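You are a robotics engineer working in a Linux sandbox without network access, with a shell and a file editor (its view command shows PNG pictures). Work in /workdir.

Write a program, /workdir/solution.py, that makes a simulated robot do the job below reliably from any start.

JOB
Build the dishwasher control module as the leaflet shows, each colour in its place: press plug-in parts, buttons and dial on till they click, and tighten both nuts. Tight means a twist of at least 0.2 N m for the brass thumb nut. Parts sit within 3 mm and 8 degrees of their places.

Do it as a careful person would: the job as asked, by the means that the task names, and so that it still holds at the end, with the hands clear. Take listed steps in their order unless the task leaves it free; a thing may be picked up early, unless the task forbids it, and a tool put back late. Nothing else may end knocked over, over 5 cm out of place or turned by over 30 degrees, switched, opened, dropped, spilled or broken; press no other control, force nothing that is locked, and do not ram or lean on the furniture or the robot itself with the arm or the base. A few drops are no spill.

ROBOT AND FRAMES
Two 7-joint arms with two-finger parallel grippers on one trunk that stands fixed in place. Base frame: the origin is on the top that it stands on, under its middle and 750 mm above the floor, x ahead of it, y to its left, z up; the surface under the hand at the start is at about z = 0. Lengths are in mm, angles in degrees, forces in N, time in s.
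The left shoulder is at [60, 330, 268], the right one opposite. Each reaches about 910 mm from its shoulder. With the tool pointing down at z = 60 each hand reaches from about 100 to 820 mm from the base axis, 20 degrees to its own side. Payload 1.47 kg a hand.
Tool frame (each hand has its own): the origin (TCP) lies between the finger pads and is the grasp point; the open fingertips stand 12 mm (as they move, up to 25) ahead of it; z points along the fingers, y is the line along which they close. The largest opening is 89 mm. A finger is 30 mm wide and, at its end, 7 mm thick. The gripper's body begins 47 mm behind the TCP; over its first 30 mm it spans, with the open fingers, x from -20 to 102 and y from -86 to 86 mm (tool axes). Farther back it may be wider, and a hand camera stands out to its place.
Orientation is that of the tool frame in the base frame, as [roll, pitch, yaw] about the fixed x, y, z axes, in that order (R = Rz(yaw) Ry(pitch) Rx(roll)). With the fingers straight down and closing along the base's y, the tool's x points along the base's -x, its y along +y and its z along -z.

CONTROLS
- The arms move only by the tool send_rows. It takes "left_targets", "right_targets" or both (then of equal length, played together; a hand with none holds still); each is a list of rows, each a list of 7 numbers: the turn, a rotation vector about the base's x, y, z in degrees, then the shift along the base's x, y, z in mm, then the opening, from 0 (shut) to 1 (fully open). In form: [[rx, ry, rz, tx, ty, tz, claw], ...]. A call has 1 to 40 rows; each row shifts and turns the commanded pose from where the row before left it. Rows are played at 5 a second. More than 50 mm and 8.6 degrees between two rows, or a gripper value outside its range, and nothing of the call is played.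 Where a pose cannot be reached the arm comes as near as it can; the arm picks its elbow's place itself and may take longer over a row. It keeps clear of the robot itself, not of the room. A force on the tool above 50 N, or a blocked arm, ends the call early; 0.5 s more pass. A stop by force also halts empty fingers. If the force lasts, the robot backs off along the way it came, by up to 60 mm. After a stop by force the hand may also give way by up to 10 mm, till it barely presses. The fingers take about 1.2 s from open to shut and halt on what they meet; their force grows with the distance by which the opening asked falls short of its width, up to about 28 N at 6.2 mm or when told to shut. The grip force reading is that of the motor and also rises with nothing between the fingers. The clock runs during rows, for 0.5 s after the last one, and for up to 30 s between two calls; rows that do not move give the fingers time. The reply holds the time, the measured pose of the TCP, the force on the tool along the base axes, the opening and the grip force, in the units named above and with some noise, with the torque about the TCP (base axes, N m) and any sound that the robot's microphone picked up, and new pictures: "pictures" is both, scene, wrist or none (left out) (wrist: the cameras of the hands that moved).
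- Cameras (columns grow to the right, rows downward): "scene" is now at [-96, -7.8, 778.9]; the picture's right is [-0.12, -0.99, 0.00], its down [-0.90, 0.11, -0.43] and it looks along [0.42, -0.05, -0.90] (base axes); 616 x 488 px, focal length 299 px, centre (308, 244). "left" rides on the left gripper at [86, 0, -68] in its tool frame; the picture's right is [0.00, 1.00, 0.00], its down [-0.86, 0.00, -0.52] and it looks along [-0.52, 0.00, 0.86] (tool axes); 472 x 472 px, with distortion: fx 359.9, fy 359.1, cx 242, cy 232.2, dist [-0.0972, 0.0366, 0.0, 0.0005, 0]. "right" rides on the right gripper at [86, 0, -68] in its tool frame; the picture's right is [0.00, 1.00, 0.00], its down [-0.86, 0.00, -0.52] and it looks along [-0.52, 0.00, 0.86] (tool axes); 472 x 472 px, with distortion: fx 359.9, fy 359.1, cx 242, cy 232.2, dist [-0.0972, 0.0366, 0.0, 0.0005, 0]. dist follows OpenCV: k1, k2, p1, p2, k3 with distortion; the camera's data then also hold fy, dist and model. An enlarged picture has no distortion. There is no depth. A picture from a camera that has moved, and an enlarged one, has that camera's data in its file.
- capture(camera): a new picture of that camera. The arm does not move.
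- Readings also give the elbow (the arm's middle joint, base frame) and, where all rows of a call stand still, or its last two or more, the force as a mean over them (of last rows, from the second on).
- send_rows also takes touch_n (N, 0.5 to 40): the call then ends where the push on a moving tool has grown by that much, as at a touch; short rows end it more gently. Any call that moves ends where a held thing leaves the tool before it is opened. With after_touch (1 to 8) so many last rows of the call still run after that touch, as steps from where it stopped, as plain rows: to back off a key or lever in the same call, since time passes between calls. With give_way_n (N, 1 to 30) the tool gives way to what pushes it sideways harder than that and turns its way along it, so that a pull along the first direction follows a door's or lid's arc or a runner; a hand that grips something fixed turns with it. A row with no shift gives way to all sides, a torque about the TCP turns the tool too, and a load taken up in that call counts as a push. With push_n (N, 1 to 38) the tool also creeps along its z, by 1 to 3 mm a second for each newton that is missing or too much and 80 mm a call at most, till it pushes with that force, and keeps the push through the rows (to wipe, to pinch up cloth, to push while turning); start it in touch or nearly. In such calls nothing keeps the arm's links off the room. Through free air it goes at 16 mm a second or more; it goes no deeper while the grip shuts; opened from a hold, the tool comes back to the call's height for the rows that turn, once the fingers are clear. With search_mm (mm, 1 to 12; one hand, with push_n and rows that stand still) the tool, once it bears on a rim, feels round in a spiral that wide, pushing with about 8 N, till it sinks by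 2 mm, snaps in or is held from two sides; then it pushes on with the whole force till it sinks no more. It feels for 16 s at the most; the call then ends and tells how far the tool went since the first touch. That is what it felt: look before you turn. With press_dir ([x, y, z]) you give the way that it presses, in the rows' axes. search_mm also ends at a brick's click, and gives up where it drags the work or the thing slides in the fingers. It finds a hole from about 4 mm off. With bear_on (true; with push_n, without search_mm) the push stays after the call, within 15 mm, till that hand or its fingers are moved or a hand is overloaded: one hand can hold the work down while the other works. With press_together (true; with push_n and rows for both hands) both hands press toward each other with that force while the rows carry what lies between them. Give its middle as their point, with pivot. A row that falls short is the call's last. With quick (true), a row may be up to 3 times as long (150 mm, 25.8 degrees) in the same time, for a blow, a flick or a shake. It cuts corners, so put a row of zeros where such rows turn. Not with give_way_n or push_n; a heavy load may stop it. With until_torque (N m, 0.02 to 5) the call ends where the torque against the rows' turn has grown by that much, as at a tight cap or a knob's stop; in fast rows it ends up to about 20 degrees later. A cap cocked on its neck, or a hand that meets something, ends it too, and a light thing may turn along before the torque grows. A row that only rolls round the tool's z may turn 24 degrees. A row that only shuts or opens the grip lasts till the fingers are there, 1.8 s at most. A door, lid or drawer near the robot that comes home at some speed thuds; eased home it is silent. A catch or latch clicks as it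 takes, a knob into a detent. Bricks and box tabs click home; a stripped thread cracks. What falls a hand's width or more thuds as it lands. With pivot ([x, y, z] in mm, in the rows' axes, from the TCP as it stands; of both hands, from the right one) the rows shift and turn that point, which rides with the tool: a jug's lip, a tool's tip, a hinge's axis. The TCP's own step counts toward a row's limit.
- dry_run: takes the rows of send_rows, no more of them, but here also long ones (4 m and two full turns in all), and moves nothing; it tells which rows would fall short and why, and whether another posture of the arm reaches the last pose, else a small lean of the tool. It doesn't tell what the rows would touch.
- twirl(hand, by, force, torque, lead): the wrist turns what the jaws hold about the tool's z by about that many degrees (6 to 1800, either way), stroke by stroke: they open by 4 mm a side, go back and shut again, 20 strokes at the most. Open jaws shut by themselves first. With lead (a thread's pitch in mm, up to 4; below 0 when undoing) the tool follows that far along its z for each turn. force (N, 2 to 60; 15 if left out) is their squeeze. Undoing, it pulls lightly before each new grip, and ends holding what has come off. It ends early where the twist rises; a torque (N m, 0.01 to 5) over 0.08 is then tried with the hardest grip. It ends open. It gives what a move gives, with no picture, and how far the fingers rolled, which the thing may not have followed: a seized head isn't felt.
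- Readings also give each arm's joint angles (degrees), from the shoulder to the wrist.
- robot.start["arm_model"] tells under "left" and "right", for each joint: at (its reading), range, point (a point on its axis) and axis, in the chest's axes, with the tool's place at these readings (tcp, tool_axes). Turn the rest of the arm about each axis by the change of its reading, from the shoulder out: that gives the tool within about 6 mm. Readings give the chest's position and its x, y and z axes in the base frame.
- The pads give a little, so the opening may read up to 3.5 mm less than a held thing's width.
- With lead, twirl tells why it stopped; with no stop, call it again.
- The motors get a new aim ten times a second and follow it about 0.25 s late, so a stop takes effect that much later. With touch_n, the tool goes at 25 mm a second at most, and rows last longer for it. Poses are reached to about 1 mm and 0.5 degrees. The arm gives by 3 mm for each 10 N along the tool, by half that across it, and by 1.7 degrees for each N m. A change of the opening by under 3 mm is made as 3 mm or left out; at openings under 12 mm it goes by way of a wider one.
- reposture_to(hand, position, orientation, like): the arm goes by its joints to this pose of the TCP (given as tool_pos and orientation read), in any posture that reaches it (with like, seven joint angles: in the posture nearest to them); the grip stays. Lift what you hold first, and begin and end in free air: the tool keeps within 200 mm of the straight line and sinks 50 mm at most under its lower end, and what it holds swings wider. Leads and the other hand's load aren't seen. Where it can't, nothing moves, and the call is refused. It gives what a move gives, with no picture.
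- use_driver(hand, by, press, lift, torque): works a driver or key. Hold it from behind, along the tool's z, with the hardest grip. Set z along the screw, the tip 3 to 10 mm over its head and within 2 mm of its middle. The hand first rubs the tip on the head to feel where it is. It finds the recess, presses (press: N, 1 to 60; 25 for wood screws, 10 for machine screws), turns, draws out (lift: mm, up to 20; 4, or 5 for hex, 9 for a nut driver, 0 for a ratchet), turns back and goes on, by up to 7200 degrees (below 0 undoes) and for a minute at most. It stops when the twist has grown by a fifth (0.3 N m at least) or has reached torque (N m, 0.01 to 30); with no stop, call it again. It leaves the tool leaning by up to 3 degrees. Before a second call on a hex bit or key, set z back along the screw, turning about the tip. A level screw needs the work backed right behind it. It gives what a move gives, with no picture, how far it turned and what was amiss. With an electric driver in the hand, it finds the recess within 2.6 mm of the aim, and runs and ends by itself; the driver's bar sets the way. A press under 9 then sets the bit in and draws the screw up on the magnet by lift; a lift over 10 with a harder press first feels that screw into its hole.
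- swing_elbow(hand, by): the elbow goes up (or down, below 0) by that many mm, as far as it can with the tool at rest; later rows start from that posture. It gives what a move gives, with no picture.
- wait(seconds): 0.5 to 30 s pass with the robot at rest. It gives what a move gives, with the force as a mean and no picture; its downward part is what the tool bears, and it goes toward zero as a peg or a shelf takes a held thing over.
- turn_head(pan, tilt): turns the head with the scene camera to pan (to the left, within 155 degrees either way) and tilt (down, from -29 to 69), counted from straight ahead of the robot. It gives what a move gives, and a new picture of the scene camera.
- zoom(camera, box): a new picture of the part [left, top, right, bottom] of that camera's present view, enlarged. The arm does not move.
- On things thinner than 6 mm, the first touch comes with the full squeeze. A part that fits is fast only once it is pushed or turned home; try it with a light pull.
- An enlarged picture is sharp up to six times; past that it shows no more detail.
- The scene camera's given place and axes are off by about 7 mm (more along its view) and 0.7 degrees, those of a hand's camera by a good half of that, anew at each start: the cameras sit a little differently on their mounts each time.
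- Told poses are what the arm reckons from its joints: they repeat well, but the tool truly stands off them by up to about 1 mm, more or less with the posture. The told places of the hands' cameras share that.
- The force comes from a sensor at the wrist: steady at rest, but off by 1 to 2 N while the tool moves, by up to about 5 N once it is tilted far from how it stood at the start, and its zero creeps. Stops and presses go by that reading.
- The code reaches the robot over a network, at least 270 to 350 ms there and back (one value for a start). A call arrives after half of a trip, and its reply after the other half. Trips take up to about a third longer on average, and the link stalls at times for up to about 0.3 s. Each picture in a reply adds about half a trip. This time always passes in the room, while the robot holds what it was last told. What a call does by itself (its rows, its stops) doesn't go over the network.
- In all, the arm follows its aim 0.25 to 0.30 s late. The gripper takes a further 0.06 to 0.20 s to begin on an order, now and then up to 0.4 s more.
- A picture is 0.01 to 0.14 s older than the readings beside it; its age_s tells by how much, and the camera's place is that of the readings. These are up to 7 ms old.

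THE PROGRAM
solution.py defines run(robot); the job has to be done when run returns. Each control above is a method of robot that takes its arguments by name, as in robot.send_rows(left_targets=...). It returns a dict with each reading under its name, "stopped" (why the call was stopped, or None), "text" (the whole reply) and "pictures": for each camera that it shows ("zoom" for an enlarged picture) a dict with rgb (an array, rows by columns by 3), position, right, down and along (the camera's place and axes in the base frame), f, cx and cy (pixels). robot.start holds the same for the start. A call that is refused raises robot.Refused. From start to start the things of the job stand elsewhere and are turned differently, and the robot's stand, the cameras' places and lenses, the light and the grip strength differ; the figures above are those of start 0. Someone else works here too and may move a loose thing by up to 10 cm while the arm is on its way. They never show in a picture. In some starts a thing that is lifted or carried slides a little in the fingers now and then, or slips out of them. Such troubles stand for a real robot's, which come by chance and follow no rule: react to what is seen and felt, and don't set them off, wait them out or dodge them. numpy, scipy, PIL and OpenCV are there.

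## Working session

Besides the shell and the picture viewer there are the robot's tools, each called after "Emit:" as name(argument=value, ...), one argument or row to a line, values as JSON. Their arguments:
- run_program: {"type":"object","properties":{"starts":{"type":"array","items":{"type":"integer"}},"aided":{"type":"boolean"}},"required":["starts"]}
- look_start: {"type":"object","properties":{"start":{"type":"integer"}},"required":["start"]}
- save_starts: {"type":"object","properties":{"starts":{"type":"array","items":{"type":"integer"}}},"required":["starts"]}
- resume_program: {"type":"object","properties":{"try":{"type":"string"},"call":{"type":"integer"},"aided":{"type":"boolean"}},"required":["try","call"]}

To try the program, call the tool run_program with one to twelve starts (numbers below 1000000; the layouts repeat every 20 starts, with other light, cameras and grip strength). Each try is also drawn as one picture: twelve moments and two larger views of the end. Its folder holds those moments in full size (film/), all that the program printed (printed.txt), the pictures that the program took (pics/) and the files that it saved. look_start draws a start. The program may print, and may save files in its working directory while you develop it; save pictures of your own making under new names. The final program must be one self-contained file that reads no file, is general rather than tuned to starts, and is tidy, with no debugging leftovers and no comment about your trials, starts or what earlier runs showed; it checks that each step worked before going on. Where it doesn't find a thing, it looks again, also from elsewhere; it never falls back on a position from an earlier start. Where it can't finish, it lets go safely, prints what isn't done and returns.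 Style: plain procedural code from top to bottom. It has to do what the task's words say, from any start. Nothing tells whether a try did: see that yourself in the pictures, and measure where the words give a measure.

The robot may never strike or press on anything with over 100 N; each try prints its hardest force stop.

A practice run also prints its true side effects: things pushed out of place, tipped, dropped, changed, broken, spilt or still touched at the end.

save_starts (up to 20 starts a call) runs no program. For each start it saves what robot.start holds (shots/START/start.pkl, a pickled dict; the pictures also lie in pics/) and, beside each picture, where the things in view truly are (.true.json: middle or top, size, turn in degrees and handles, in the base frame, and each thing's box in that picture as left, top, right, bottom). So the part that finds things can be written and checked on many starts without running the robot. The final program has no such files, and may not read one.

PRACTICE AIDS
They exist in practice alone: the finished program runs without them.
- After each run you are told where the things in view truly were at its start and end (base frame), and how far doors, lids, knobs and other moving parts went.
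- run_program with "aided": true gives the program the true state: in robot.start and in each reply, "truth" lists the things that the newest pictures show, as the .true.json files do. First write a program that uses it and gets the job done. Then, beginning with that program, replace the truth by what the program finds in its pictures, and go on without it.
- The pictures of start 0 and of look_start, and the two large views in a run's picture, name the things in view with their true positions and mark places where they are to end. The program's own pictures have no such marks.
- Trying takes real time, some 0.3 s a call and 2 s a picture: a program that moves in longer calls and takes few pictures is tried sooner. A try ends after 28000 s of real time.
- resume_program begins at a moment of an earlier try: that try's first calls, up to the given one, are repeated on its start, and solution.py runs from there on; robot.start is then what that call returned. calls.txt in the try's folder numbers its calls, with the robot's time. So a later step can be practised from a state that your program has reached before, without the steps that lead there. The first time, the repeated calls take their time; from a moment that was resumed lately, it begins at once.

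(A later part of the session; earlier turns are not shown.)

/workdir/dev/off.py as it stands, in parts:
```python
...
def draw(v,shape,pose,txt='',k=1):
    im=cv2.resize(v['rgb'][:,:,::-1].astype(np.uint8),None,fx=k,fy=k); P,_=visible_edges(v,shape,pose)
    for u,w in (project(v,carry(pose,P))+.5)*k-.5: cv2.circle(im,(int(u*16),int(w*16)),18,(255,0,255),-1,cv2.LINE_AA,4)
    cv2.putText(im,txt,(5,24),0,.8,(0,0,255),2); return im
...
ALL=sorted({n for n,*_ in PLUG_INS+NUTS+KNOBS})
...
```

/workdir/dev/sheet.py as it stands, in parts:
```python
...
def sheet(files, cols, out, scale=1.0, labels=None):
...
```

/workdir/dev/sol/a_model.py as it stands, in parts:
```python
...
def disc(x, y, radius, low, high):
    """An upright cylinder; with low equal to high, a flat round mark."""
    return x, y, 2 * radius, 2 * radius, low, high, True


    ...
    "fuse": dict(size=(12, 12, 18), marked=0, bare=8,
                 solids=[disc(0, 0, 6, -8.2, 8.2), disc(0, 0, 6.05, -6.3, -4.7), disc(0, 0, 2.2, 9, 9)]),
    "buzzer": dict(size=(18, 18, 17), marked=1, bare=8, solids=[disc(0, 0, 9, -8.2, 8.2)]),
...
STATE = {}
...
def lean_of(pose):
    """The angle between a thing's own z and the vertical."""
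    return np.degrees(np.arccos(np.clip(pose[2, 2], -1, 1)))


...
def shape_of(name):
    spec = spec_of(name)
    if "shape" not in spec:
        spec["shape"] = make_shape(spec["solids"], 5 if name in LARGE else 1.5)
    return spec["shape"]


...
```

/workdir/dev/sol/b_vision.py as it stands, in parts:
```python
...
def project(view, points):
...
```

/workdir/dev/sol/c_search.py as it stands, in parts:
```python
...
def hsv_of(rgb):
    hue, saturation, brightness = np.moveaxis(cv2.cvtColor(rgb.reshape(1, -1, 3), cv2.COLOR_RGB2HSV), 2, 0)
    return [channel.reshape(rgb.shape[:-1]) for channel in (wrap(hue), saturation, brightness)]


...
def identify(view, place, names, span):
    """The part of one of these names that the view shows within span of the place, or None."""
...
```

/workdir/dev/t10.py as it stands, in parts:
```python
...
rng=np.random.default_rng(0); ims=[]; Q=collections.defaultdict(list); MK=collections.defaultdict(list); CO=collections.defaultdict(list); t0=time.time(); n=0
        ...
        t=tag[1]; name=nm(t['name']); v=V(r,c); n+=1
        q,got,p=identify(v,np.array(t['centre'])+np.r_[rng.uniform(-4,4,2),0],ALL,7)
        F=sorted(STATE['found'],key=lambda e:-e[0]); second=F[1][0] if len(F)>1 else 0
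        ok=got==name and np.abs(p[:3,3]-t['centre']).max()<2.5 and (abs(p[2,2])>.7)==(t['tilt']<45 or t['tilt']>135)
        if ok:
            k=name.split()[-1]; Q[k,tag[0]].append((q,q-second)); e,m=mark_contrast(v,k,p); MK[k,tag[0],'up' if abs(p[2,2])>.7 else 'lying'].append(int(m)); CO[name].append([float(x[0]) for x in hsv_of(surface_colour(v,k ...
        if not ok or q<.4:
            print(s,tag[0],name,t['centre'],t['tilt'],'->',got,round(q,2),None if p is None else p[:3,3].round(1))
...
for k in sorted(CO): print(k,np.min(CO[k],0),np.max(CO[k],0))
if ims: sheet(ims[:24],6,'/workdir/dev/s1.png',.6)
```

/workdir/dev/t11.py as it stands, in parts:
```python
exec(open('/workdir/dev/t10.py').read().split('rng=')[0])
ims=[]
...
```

View /workdir/dev/s1.png

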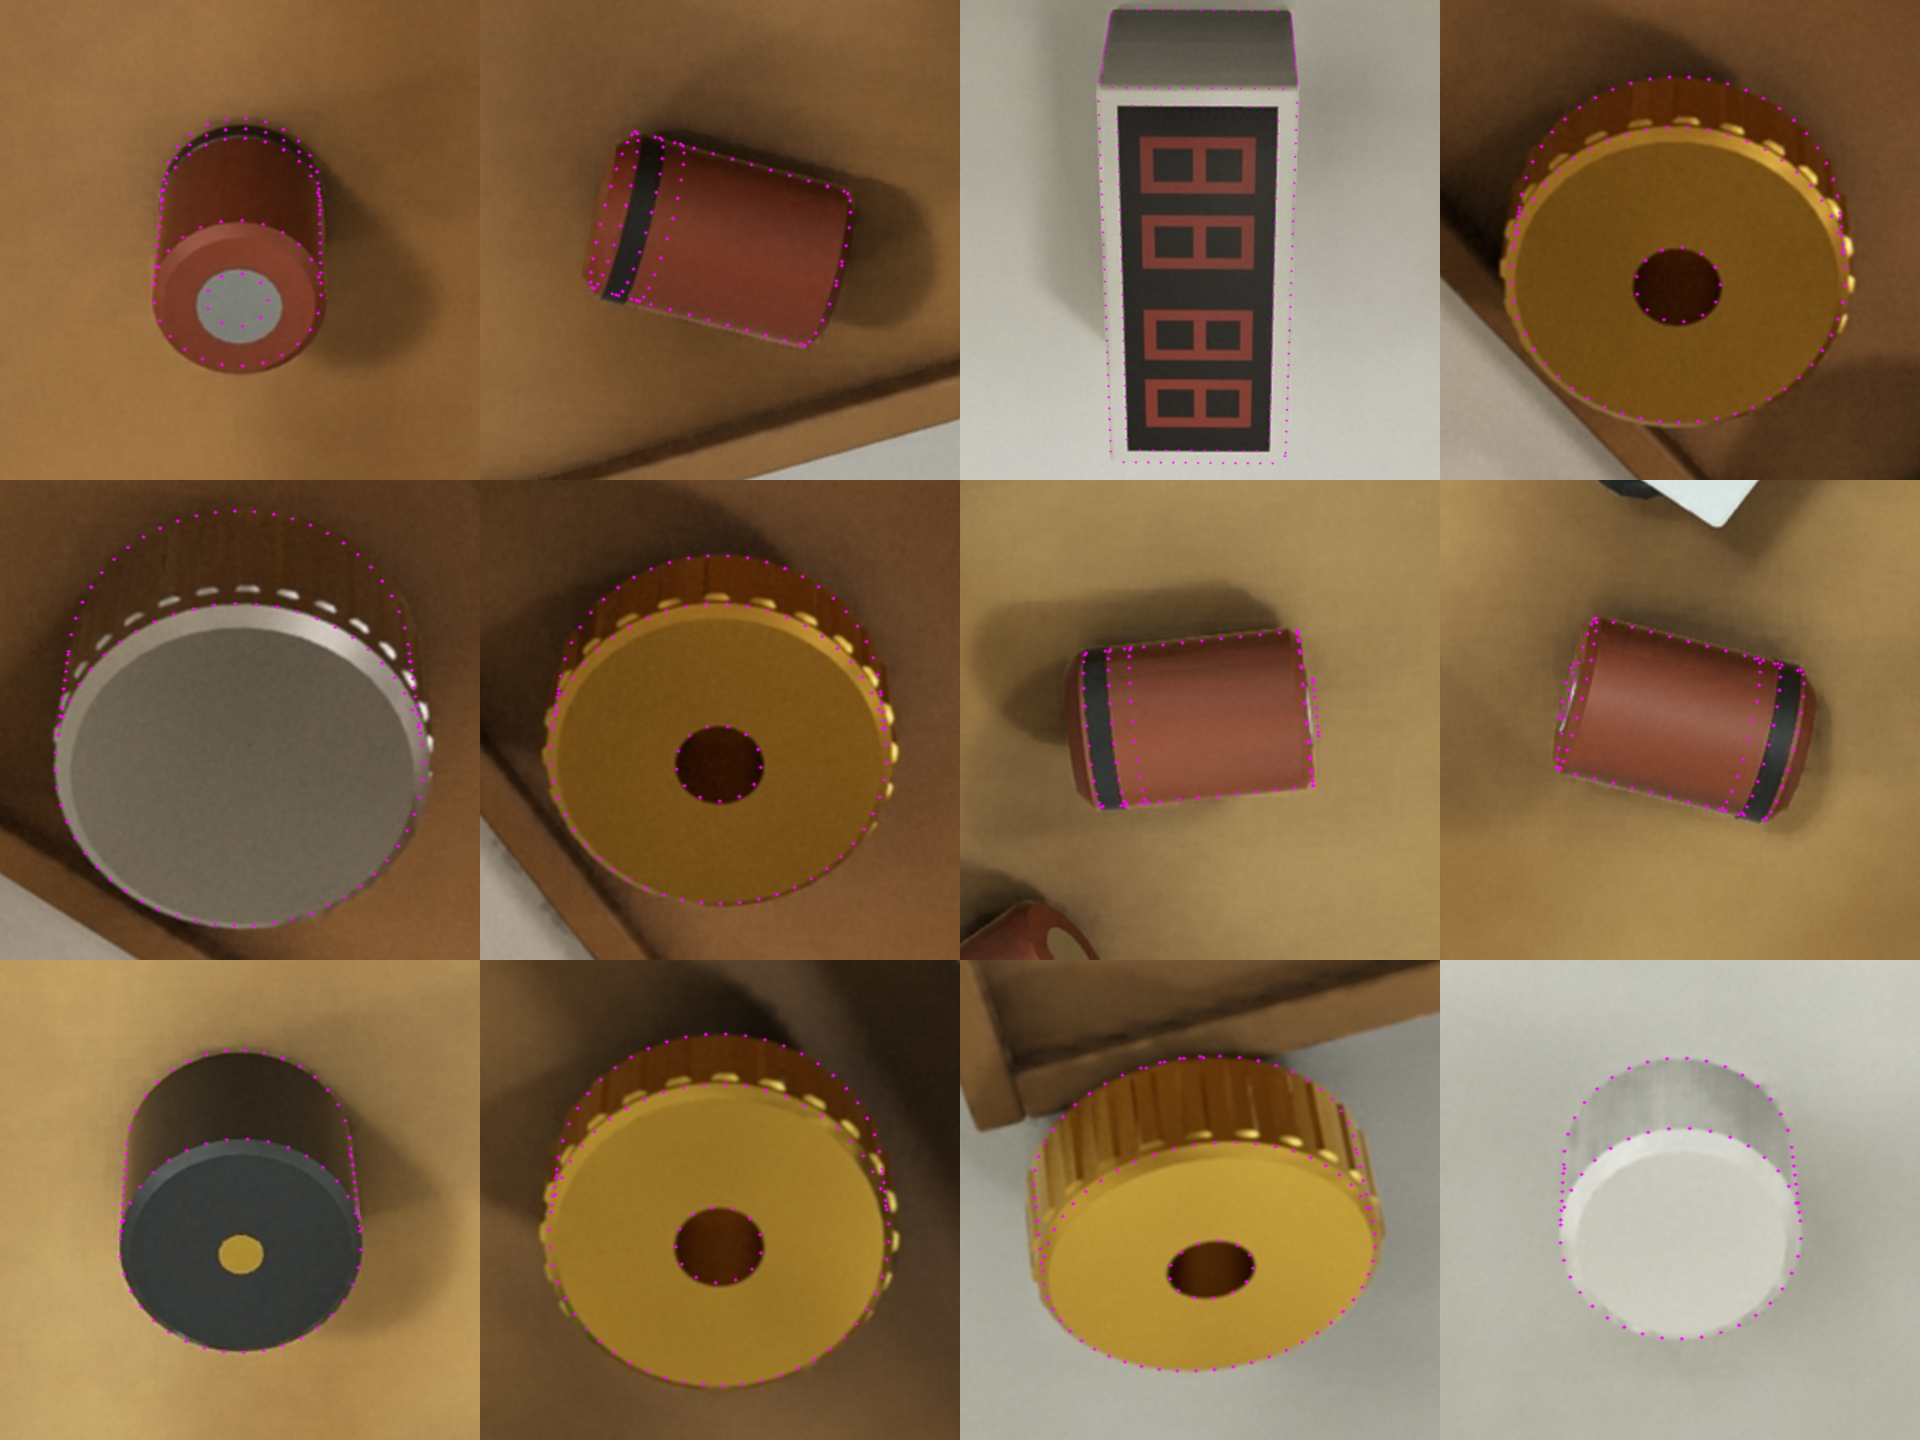

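```bash
cd /workdir && python3 - <<'E'
s=open('dev/sol/a_model.py').read()
s=s.replace("solids=[disc(0, 0, 6, -8.2, 8.2), disc(0, 0, 6.05, -6.3, -4.7), disc(0, 0, 2.2, 9, 9)]),","solids=[disc(0, 0, 6, -7.6, 8.3), disc(0, 0, 6, -6, -6), disc(0, 0, 5, -9, -7.6), disc(0, 0, 3, 9.2, 9.2)]),")
open('dev/sol/a_model.py','w').write(s)
s=open('dev/t10.py').read()
s=s.replace("q,got,p=identify(v,np.array(t['centre'])+np.r_[rng.uniform(-4,4,2),0],ALL,7)","f=identify(v,np.array(t['centre'])+np.r_[rng.uniform(-4,4,2),0],ALL,7); q,got,p=(f['quality'],f['name'],f['pose']) if f else (0,None,None)")
s=s.replace("F=sorted(STATE['found'],key=lambda e:-e[0]); second=F[1][0] if len(F)>1 else 0","F=STATE['found']; second=F[0]['merit']-F[1]['merit'] if len(F)>1 else 9")
s=s.replace("(abs(p[2,2])>.7)==(t['tilt']<45 or t['tilt']>135)","abs(lean_of(p)-t['tilt'])<8")
s=s.replace("(q,q-second)); e,m=mark_contrast(v,k,p); MK[k,tag[0],'up' if abs(p[2,2])>.7 else 'lying'].append(int(m)); CO[name].append([float(x[0]) for x in hsv_of(surface_colour(v,k,p)[None])])","(q,second))")
s=s.replace("if not ok or q<.4:","if ok and name=='fuse' and t['tilt']>45: ims.append(cv2.getRectSubPix(draw(v,shape_of(got),p),(250,250),tuple(project(v,p[:3,3]))))\n        if not ok:").replace("sheet(ims[:24],6,'/workdir/dev/s1.png',.6)","sheet([cv2.resize(i,(250,250)) for i in ims[:28]],7,'/workdir/dev/s1.png')")
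open('dev/t10.py','w').write(s)
E
python3 dev/t10.py 0 10
```

```text
2 far dial [412.0, -580.0, 17.0] 0 -> dial 0.75 [ 413.6 -580.5   19.1]
4 far white cap [319.0, -113.0, 7.0] 0 -> white cap 0.74 [ 319.8 -112.1    8.2]
5 far fuse [330.0, 216.0, 14.0] 90 -> None 0 None
9 far nut [384.0, -330.0, 16.0] 0 -> nut 0.69 [ 385.6 -329.7   19.2]
0.7171030444641636
('buzzer', 'far') [0.78 0.8 ] gap [3.21 3.48]
('buzzer', 'near') [0.82 0.83] gap [2.7  3.39]
('cap', 'far') [0.63 0.86] gap [1.31 3.27]
('cap', 'near') [0.73 0.87] gap [2.47 3.43]
('dial', 'far') [0.65 0.66] gap [1.58 2.75]
('dial', 'near') [0.67 0.73] gap [2.94 3.2 ]
('display', 'far') [0.75 0.84] gap [1.08 1.8 ]
('display', 'near') [0.78 0.87] gap [1.67 2.19]
('fuse', 'far') [0.66 0.7 ] gap [0.37 0.95]
('fuse', 'near') [0.66 0.77] gap [0.48 1.11]
('nut', 'far') [0.62 0.67] gap [0.78 2.14]
('nut', 'near') [0.69 0.75] gap [0.   2.73]
('plug', 'far') [0.7  0.83] gap [0.48 1.53]
('plug', 'near') [0.83 0.9 ] gap [0.73 1.31]
('relay', 'far') [0.72 0.8 ] gap [0.13 1.09]
('relay', 'near') [0.8  0.86] gap [0.26 1.44]
```

View /workdir/dev/s1.png

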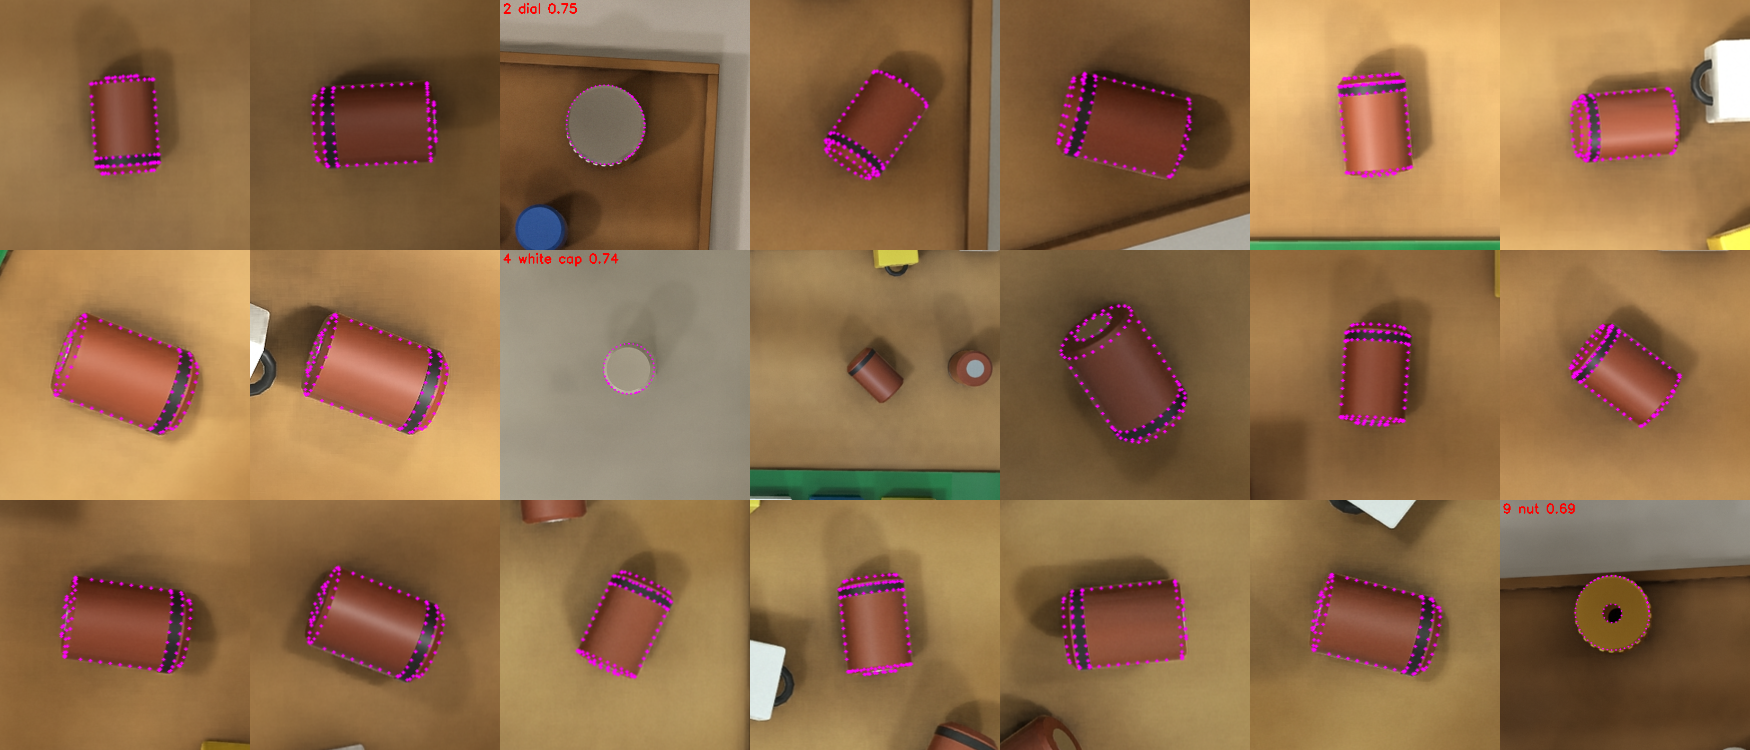

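```bash
cd /workdir && cat dev/sol/a_model.py
```

```text
"""Builds the dishwasher control module in the order of its leaflet.

Things are found with the hand cameras by fitting their edges. Lengths are in mm, angles in
degrees, and a pose is a 4 x 4 matrix in the base frame.
"""
import cv2
import numpy as np
from scipy.spatial.transform import Rotation


# ---------------------------------------------------------------------------------------------
# The kit
# ---------------------------------------------------------------------------------------------

def box(x, y, width, depth, low, high):
    """An upright block; with low equal to high, a flat rectangular mark."""
    return x, y, width, depth, low, high, False


def disc(x, y, radius, low, high):
    """An upright cylinder; with low equal to high, a flat round mark."""
    return x, y, 2 * radius, 2 * radius, low, high, True


# Small parts about their middles. "marked" is the end (1 top, -1 bottom) that bears a mark or a
# hole, "bare" is how much of the lower end the fingers leave free.
PARTS = {
    "relay": dict(size=(20, 16, 22), marked=1, bare=8, solids=[box(0, 0, 19.7, 15.7, -10.8, 10.8)]),
    "fuse": dict(size=(12, 12, 18), marked=0, bare=8,
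                 solids=[disc(0, 0, 6, -7.6, 8.3), disc(0, 0, 6, -6, -6), disc(0, 0, 5, -9, -7.6), disc(0, 0, 3, 9.2, 9.2)]),
    "buzzer": dict(size=(18, 18, 17), marked=1, bare=8, solids=[disc(0, 0, 9, -8.2, 8.2)]),
    "display": dict(size=(46, 20, 22), marked=0, bare=8,
                    solids=[box(0, 0, 45.7, 19.7, -10.8, 10.8), box(0, 0, 42, 16, 11, 11)]),
    "plug": dict(size=(14, 12, 18), marked=1, bare=8, solids=[box(0, 0, 13.8, 11.8, -8.9, 8.9)]),
    "nut": dict(size=(26, 26, 15), marked=0, bare=3,
                solids=[disc(0, 0, 12.7, -2.5, 6.7), disc(0, 0, 3.2, 7.5, 7.5), disc(0, 0, 8, -7.5, -2.5)]),
    "cap": dict(size=(18, 18, 13), marked=-1, bare=3, solids=[disc(0, 0, 9, -6.2, 5.8)]),
    "dial": dict(size=(28, 28, 18), marked=-1, bare=3, solids=[disc(0, 0, 13.8, -8.7, 8.2)]),
}

# The leaflet's steps: a part's name, and where its foot is to stand in the housing's frame.
PLUG_INS = [("relay", -72, 42, 22), ("relay", -38, 42, 22), ("relay", -4, 42, 22),
            ("fuse", -76, 0, 22), ("fuse", -46, 0, 22), ("buzzer", 48, 0, 22), ("display", 42, -42, 22),
            ("white plug", 32, 42, 22), ("blue plug", 58, 42, 22), ("yellow plug", 84, 42, 22)]
NUTS = [("nut", -108, 10, 50), ("nut", 108, 10, 50)]
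KNOBS = [("blue cap", -90, -42, 50.5), ("white cap", -62, -42, 50.5), ("red cap", -34, -42, 50.5),
         ("green cap", -6, -42, 50.5), ("dial", 92, -42, 50.5)]

# Colour ranges: hue (degrees), saturation, brightness (0 to 255).
COLOURS = {
    "relay": ((10, 42), (.45, 1), (70, 255)), "fuse": ((-12, 26), (.35, 1), (35, 255)),
    "buzzer": ((-180, 180), (0, .5), (0, 105)), "display": ((-180, 180), (0, .3), (95, 255)),
    "nut": ((25, 62), (.3, 1), (50, 255)), "dial": ((-180, 180), (0, .35), (45, 255)),
    "white": ((-180, 180), (0, .28), (106, 255)), "blue": ((-165, -115), (.4, 1), (50, 255)),
    "yellow": ((44, 75), (.45, 1), (80, 255)), "red": ((-18, 14), (.55, 1), (60, 255)),
    "green": ((95, 170), (.35, 1), (45, 255)),
}


def socket(name, x, y):
    width, depth, _ = PARTS[name.split()[-1]]["size"]
    is_round = width == depth
    return [(x, y, width + 5.4 + .6 * is_round, depth + 5.4 + .6 * is_round, 2, 10, is_round)]


# Large things about the middles of their undersides. Those that are carried have a "grip": its
# place, the heading of the camera beside it, its width, and a "seat" height in the housing.
STUDS = [(x, y) for _, x, y, _ in NUTS]
STEMS = [(x, y) for _, x, y, _ in KNOBS]
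LARGE = {
    "housing": dict(size=(280, 160), solids=(
        [box(0, 0, 280, 160, 0, 6)]
        + [box(0, y, 264, 2.8, 6, 24) for y in (-70.6, 70.6)]
        + [box(x, 0, 2.8, 144, 6, 24) for x in (-130.6, 130.6)]
        + [box(0, y, 200, 4, 6, 18) for y in (-42, 0, 42)]
        + [disc(x, y, 7, 6, 18) for x, y in STUDS] + [disc(x, y, 3, 18, 58) for x, y in STUDS])),
    "board": dict(size=(240, 120), grip=(0, 0, 10), heading=90, width=34, seat=18, solids=(
        [box(0, 0, 240, 120, 0, 2), box(0, 0, 34, 20, 2, 25), box(0, 0, 18, 28, 2, 21)]
        + [solid for name, x, y, _ in PLUG_INS for solid in socket(name, x, y)]
        + [disc(x, y, 3.5, 2, 2) for x, y in STUDS] + [disc(80, y, 3.5, 2, 12) for y in (6, -8)]
        + [box(x, y, 12, 12, 2, 6.7) for x, y in STEMS] + [disc(x, y, 5, 6.7, 31.5) for x, y in STEMS]
        + [disc(x, y, 3, 31.5, 42 if x > 0 else 39) for x, y in STEMS])),
    "fascia": dict(size=(264, 144), grip=(0, 8, 29), heading=0, width=12, seat=24, solids=(
        [box(0, 0, 264, 144, 0, 26), box(0, 8, 95.5, 11.6, 34, 41), box(42, -42, 44, 18, 26, 26)]
        + [disc(x, y, 3.5, 26, 26) for x, y in STUDS] + [disc(x, y, 6.4, 26, 26) for x, y in STEMS])),
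    "tray": dict(size=(280, 250), solids=(
        [box(0, 0, 280, 250, 0, 8)]
        + [box(0, y, 280, 5, 8, 11) for y in (-122.5, 122.5)]
        + [box(x, 0, 5, 250, 8, 11) for x in (-137.5, 137.5)])),
}
TRAY_TOP = 8
THREAD_PITCH = 1.0

# ---------------------------------------------------------------------------------------------
# The robot, and what the program knows as it goes
# ---------------------------------------------------------------------------------------------

HANDS = ("left", "right")
FULL_OPENING = 88.7
CAMERA_PLACE = np.array([86.4, 0, -67.5])
CAMERA_AXES = np.array([[0, 1, 0], [-.857, 0, -.5153], [-.5153, 0, .857]]).T

STATE = {}


class Setback(Exception):
    """A step went wrong in a way that looking again and retrying may mend."""


# ---------------------------------------------------------------------------------------------
# Geometry
# ---------------------------------------------------------------------------------------------

def turn(axis, angle):
    pose = np.eye(4)
    pose[:3, :3] = Rotation.from_euler(axis, angle, degrees=True).as_matrix()
    return pose


def shift(x, y, z):
    pose = np.eye(4)
    pose[:3, 3] = x, y, z
    return pose


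def inverse(pose):
    return np.linalg.inv(pose)


def carry(pose, points):
    return np.asarray(points, float) @ pose[:3, :3].T + pose[:3, 3]


def nudged(pose, step, axes):
    """The pose shifted by step[:3] and turned about its own origin by step[3:], along these axes."""
    moved = pose.copy()
    moved[:3, :3] = Rotation.from_rotvec(axes @ step[3:], degrees=True).as_matrix() @ pose[:3, :3]
    moved[:3, 3] += axes @ step[:3]
    return moved


def wrap(angle):
    return (angle + 180) % 360 - 180


def heading(vector):
    return np.degrees(np.arctan2(vector[1], vector[0]))


def lean_of(pose):
    """The angle between a thing's own z and the vertical."""
    return np.degrees(np.arccos(np.clip(pose[2, 2], -1, 1)))


def laid_flat(pose, z):
    return shift(*pose[:2, 3], z) @ turn("z", heading(pose[:3, 0]))


def apart(pose, other):
    return np.linalg.norm(pose[:3, 3] - other[:3, 3])


def pointing(azimuth, tilt=0):
    """The tool's attitude: fingers down, camera toward the azimuth, camera side raised by the tilt."""
    return turn("z", azimuth) @ turn("y", -tilt) @ turn("x", 180)


def azimuth_of(tool):
    return heading(tool[:3, 1]) + 90


def tilt_of(tool):
    return np.degrees(np.arctan2(tool[2, 0], -tool[2, 2]))


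def tip_length(opening):
    """How far the fingertips stand ahead of the TCP."""
    return 25.4 - 9.5 * ((opening - 18) / 70.7) ** 2


def spec_of(name):
    return LARGE[name] if name in LARGE else PARTS[name.split()[-1]]


def is_round(name):
    return spec_of(name)["solids"][0][6]


def make_shape(solids, spacing):
    """Points and tangents along all edges of the solids."""
    points, tangents = [], []
    for x, y, width, depth, low, high, rounded in solids:
        ends = []
        corners = [(x + a * width / 2, y + b * depth / 2) for a, b in ((-1, -1), (1, -1), (1, 1), (-1, 1))]
        for z in {low, high}:
            if rounded:
                angles = np.linspace(0, 2 * np.pi, max(8, int(np.pi * width / spacing)), endpoint=False)
                cos, sin = np.cos(angles), np.sin(angles)
                points += list(np.c_[x + width / 2 * cos, y + width / 2 * sin, z + 0 * cos])
                tangents += list(np.c_[-sin, cos, 0 * cos])
            else:
                ends += [((*corners[k - 1], z), (*corners[k], z)) for k in range(4)]
        if not rounded:
            ends += [((*corner, low), (*corner, high)) for corner in corners]
        for start, end in np.array(ends, float):
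            length = np.linalg.norm(end - start)
            count = int(length / spacing) if length > 4.5 else 0
            points += [start + (end - start) * (k + 1) / (count + 1) for k in range(count)]
            tangents += [(end - start) / max(length, 1)] * count
    return dict(solids=np.array(solids, float), points=np.array(points), tangents=np.array(tangents),
                spacing=spacing)


def shape_of(name):
    spec = spec_of(name)
    if "shape" not in spec:
        spec["shape"] = make_shape(spec["solids"], 5 if name in LARGE else 1.5)
    return spec["shape"]


def hidden(points, eye, solids):
    """Which of the points the solids hide from the eye."""
    solids = solids[solids[:, 5] > solids[:, 4]]
    ray = (eye - points)[:, None] + 1e-9
    middle = np.c_[solids[:, :2], (solids[:, 4] + solids[:, 5]) / 2]
    half = np.c_[solids[:, 2:4], solids[:, 5] - solids[:, 4]] / 2 - .1
    offset = points[:, None] - middle
    first, second = (-half - offset) / ray, (half - offset) / ray
    enter, leave = np.minimum(first, second).max(2), np.maximum(first, second).min(2)
    a = (ray[..., :2] ** 2).sum(2)
    b = (ray[..., :2] * offset[..., :2]).sum(2)
    root = np.sqrt(np.maximum(b * b - a * ((offset[..., :2] ** 2).sum(2) - half[:, 0] ** 2), 0))
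    rounded = solids[:, 6] > 0
    enter = np.where(rounded, np.maximum(enter, (-b - root) / a), enter)
    leave = np.where(rounded, np.minimum(leave, (-b + root) / a), leave)
    return (leave > np.maximum(enter, 0)).any(1)
```

```bash
cd /workdir && cat dev/sol/b_vision.py
```

```text
# ---------------------------------------------------------------------------------------------
# Pictures, and fitting shapes to them
# ---------------------------------------------------------------------------------------------

def tool_pose(hand):
    reading = STATE["reading"]
    return shift(*reading[hand + "_tool_pos"]) @ turn("xyz", reading[hand + "_orientation"])


def opening_of(hand):
    return STATE["reading"][hand + "_opening"]


def make_view(hand, picture):
    """A picture with its camera, the hand that took it, and the slopes of its colours."""
    told = shift(*picture["position"])
    axes = np.column_stack([picture["right"], picture["down"], picture["along"]])
    told[:3, :3] = Rotation.from_matrix(axes).as_matrix()
    rgb = np.asarray(picture["rgb"], np.float32)
    smooth = cv2.GaussianBlur(16 * np.sqrt(rgb), (0, 0), .7 if "dist" in picture else 1.3)
    slope_u = cv2.Sobel(smooth, cv2.CV_32F, 1, 0, scale=1 / 8)
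    slope_v = cv2.Sobel(smooth, cv2.CV_32F, 0, 1, scale=1 / 8)
    grain = np.percentile(np.sqrt((slope_u ** 2 + slope_v ** 2).sum(2)), 30)
    return dict(hand=hand, told=told, tool=tool_pose(hand), opening=opening_of(hand), rgb=rgb,
                focal=np.array([picture["f"], picture.get("fy", picture["f"])]),
                centre=np.array([picture["cx"], picture["cy"]]) - .5,
                dist=np.array(picture.get("dist", np.zeros(5)), float),
                slope_u=slope_u, slope_v=slope_v, faint=.5 + 2.5 * grain, maps={})


def eye_of(view):
    return view["told"] @ STATE["mount"][view["hand"]]


def project(view, points):
    eye = eye_of(view)
    local = (np.asarray(points, float) - eye[:3, 3]) @ eye[:3, :3]
    flat = np.clip(local[..., :2] / np.maximum(local[..., 2:], 1), -2, 2)
    square = (flat ** 2).sum(-1, keepdims=True)
    stretch = 1 + view["dist"][0] * square + view["dist"][1] * square ** 2
    return view["centre"] + view["focal"] * flat * stretch


def on_level(view, pixel, z):
    """The point at height z that this pixel shows."""
    eye = eye_of(view)
    bent = (np.asarray(pixel, float) - view["centre"]) / view["focal"]
    flat = bent
    for _ in range(5):
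        square = flat @ flat
        flat = bent / (1 + view["dist"][0] * square + view["dist"][1] * square ** 2)
    ray = eye[:3, :3] @ np.r_[flat, 1]
    return eye[:3, 3] + ray * (z - eye[2, 3]) / ray[2]


def pixels_per_mm(view, point):
    eye = eye_of(view)
    return view["focal"][0] / max((point - eye[:3, 3]) @ eye[:3, 2], 50)


def sample(image, pixels):
    pixels = np.asarray(pixels, np.float32)
    grid = pixels.reshape(len(pixels), -1, 2)
    values = cv2.remap(image, grid, None, cv2.INTER_LINEAR, borderMode=cv2.BORDER_REPLICATE)
    return values.reshape(pixels.shape[:-1] + image.shape[2:])


def in_sight(view, points, border=3):
    """Which of the points lie in the picture and not behind the gripper."""
    pixels = project(view, points)
    inside = ((pixels > border) & (pixels < len(view["rgb"]) - 1 - border)).all(1)
    half, tip = view["opening"] / 2, tip_length(view["opening"])
    gripper = [box(0, 0, 56, 190, -100, -45)]
    for side in (-1, 1):
        gripper += [box(0, side * (half + 6.5), 31, 12, -20, tip + 1),
                    box(0, side * (half + 18), 40, 36, -60, tip - 34)]
    to_tool = inverse(view["tool"])
    eye = carry(to_tool, eye_of(view)[:3, 3])
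    inside[inside] = ~hidden(carry(to_tool, np.asarray(points)[inside]), eye, np.array(gripper, float))
    return inside


def visible_edges(view, shape, pose):
    """The shape's edge points that the view shows, and their normals in the picture."""
    eye = carry(inverse(pose), eye_of(view)[:3, 3])
    points, tangents = [shape["points"]], [shape["tangents"]]
    for x, y, width, _, low, high, rounded in shape["solids"]:
        if rounded and high - low > 2 * shape["spacing"]:
            heights = np.arange(low + shape["spacing"], high - 1, shape["spacing"])
            toward = np.arctan2(eye[1] - y, eye[0] - x)
            spread = np.arccos(min(1, width / 2 / (np.hypot(eye[0] - x, eye[1] - y) + 1e-6)))
            for angle in (toward - spread, toward + spread):
                foot = x + width / 2 * np.cos(angle), y + width / 2 * np.sin(angle), 0
                points.append(np.outer(heights, (0, 0, 1)) + foot)
                tangents.append(np.tile((0, 0, 1), (len(heights), 1)))
    points, tangents = np.vstack(points), np.vstack(tangents)
    seen = in_sight(view, carry(pose, points))
    seen[seen] = ~hidden(points[seen], eye, shape["solids"])
    points, tangents = points[seen], tangents[seen]
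    along = project(view, carry(pose, points + .1 * tangents)) - project(view, carry(pose, points))
    return points, along[:, ::-1] * (-1, 1) / (np.linalg.norm(along, axis=1, keepdims=True) + 1e-9)


def edge_strength(view, across, along):
    """From 0 to 1: how clearly the colour changes across an edge rather than along it."""
    excess = np.maximum(np.sqrt((across ** 2).sum(-1)) - np.sqrt((along ** 2).sum(-1)), 0)
    return excess / (excess + view["faint"])


def edge_maps(view, blur):
    """Edge strength for eight directions, spread over so many pixels."""
    if blur not in view["maps"]:
        maps = []
        for angle in np.arange(8) * np.pi / 8:
            cos, sin = float(np.cos(angle)), float(np.sin(angle))
            strength = edge_strength(view, cos * view["slope_u"] + sin * view["slope_v"],
                                     cos * view["slope_v"] - sin * view["slope_u"])
            spread = cv2.GaussianBlur(cv2.dilate(strength, np.ones((blur, blur))), (0, 0), blur / 3)
            maps.append(np.pad(spread[1:-1, 1:-1], 1, constant_values=.1))
        view["maps"][blur] = np.array(maps)
    return view["maps"][blur]


def likely_placings(view, shape, guesses, span, step, axes):
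    """Slides each guess over a grid along two axes; gives the poses that meet most edges, best first."""
    line = np.arange(-span, span + step / 2, step)
    grid = np.stack(np.meshgrid(line, line), -1).reshape(-1, 2).astype(np.float32)
    maps = edge_maps(view, 1 + 2 * int(step * pixels_per_mm(view, guesses[0][:3, 3]) / 2))
    found = []
    for guess in guesses:
        points, normals = visible_edges(view, shape, guess)
        if len(points) < 20:
            continue
        every = 1 + len(points) // 300
        points, normals = carry(guess, points[::every]), normals[::every]
        pixels = project(view, points)
        drift = np.array([(project(view, points + axis) - pixels).ravel() for axis in axes], np.float32)
        places = (pixels + .5).astype(np.float32) + (grid @ drift).reshape(len(grid), -1, 2)
        places = places.astype(int).clip(0, maps.shape[1] - 1)
        bins = np.round(np.arctan2(normals[:, 1], normals[:, 0]) / np.pi * 8).astype(int) % 8
        scores = maps[bins, places[..., 1], places[..., 0]].mean(1)
        peaks = np.flatnonzero(scores == cv2.dilate(scores.reshape(len(line), -1), np.ones((3, 3))).ravel())
        found += [(scores[k], shift(*(grid[k] @ axes)) @ guess) for k in peaks[np.argsort(-scores[peaks])][:4]]
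    return [pose for _, pose in sorted(found, key=lambda entry: -entry[0])]


def match_edges(view, shape, pose, reach):
    """Pairs the shape's visible edge points with the picture's edges within reach (mm) of them."""
    points, normals = visible_edges(view, shape, pose)
    if len(points) < 20:
        return None
    scale = pixels_per_mm(view, carry(pose, points.mean(0)))
    reach = max(reach * scale, 1.5)
    offsets = np.linspace(-reach - 1, reach + 1, 2 * int(2 * reach + 2) + 1)
    pixels = project(view, carry(pose, points))
    line = pixels[:, None] + offsets[:, None] * normals[:, None]
    slope_u, slope_v = sample(view["slope_u"], line), sample(view["slope_v"], line)
    cos, sin = normals[:, :1, None], normals[:, 1:, None]
    across, along = cos * slope_u + sin * slope_v, cos * slope_v - sin * slope_u
    steep, strength = np.linalg.norm(across, axis=2), edge_strength(view, across, along)[:, 1:-1]
    before, here, after = steep[:, :-2], steep[:, 1:-1], steep[:, 2:]
    merit = (here >= before) & (here > after)
    merit = merit * strength * np.sqrt(here) * np.exp(-(offsets[1:-1] / reach) ** 2)
    pick = np.arange(len(points)), merit.argmax(1)
    between = .5 * (before - after)[pick] / np.minimum((before - 2 * here + after)[pick], -1e-6)
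    miss = offsets[1:-1][pick[1]] + between.clip(-1, 1) * (offsets[1] - offsets[0])
    return dict(points=points, normals=normals, pixels=pixels + miss[:, None] * normals, miss=miss,
                strength=strength[pick] * (merit[pick] > 0), reach=reach, scale=scale)


def edge_equations(view, pose, pairs):
    """The weighted misses of paired edges, the points, and how moving a point changes its miss."""
    points = carry(pose, pairs["points"])
    pixels = project(view, points)
    miss = ((pairs["pixels"] - pixels) * pairs["normals"]).sum(1)
    slope = np.stack([((project(view, points + .1 * axis) - pixels) * pairs["normals"]).sum(1) / .1
                      for axis in np.eye(3)], 1)
    weight = pairs["strength"] / np.sqrt(1 + (3 * miss / pairs["reach"]) ** 2) / 2
    return miss * weight, points, slope * weight[:, None]


def motion_columns(points, slope, origin, axes):
    return np.c_[slope @ axes, np.radians(np.cross(points - origin, slope) @ axes)]


def fit_quality(pairs):
    """From 0 to 1: the share of a shape's edges that the picture shows just where they belong."""
    if pairs is None:
        return 0
    tolerance = max(.6 * pairs["scale"], 1.2)
    return np.mean(pairs["strength"] * np.exp(-(pairs["miss"] / tolerance) ** 2))


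def evidence(view, shape, pose, quality):
    """How strongly a fit speaks for a shape: long outlines count for more."""
    return (quality - .35) * np.sqrt(len(visible_edges(view, shape, pose)[0]))


def refine(view, shape, pose, slack, axes=np.eye(3), reaches=(1.6, 1.2, .8, .8)):
    """Fits a nearly right pose, free by the slack in six directions; gives its quality and the pose."""
    slack, total = np.array(slack, float) + 1e-4, np.zeros(6)
    for reach in reaches:
        pairs = match_edges(view, shape, pose, reach)
        if pairs is None:
            return 0, pose
        for _ in range(2):
            miss, points, slope = edge_equations(view, pose, pairs)
            columns = motion_columns(points, slope, pose[:3, 3], axes)
            step = np.linalg.solve(columns.T @ columns + np.diag(slack ** -2), columns.T @ miss - total / slack ** 2)
            pose, total = nudged(pose, step, axes), total + step
    return fit_quality(match_edges(view, shape, pose, reaches[-1])), pose


def best_of(fits, otherwise):
    return max(fits, key=lambda fit: fit[0], default=(0, otherwise))


def fit_flat(view, shape, guess, span, angles=(0,), step=1., slack=(9, 9, 0, 0, 0, 5), tries=3):
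    """Fits a shape that rests at a known height, within span of the guess and at one of these turns."""
    lifts = np.arange(-(slack[2] // 2), slack[2] // 2 + 1) * 2.5
    guesses = [nudged(guess, np.r_[0, 0, lift, 0, 0, angle], np.eye(3)) for angle in angles for lift in lifts]
    placings = likely_placings(view, shape, guesses, span, step, np.eye(3)[:2])[:tries]
    return best_of([refine(view, shape, pose, slack, reaches=(1.6 * step, 1.2, .8, .8)) for pose in placings], guess)


def calibrate(hand, views, shape, poses):
    """Works out how a hand's camera sits on its mount from several views of one thing."""
    pairs = [match_edges(view, shape, pose, 1.2) for view, pose in zip(views, poses)]
    pose, total = laid_flat(poses[-1], 0), np.zeros(12)
    slack = np.array([30, 30, 1e-3, 1e-3, 1e-3, 10, 2.5, 2.5, 6, .35, .35, .35])
    for round_ in range(16):
        if round_ in (10, 13):
            pairs = [match_edges(view, shape, pose, 1.) for view in views]
        normal, pull = np.diag(slack ** -2), -total / slack ** 2
        for view, pair in zip(views, pairs):
            miss, points, slope = edge_equations(view, pose, dict(pair, reach=pair["reach"] + 30 * .5 ** round_))
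            eye = eye_of(view)
            columns = np.c_[motion_columns(points, slope, pose[:3, 3], np.eye(3)),
                            -motion_columns(points, slope, eye[:3, 3], eye[:3, :3])]
            normal, pull = normal + columns.T @ columns, pull + columns.T @ miss
        step = np.linalg.solve(normal, pull)
        pose, total = nudged(pose, step[:6], np.eye(3)), total + step
        STATE["mount"][hand] = STATE["mount"][hand] @ nudged(np.eye(4), step[6:], np.eye(3))
    return min(fit_quality(match_edges(view, shape, pose, .8)) for view in views), pose
```

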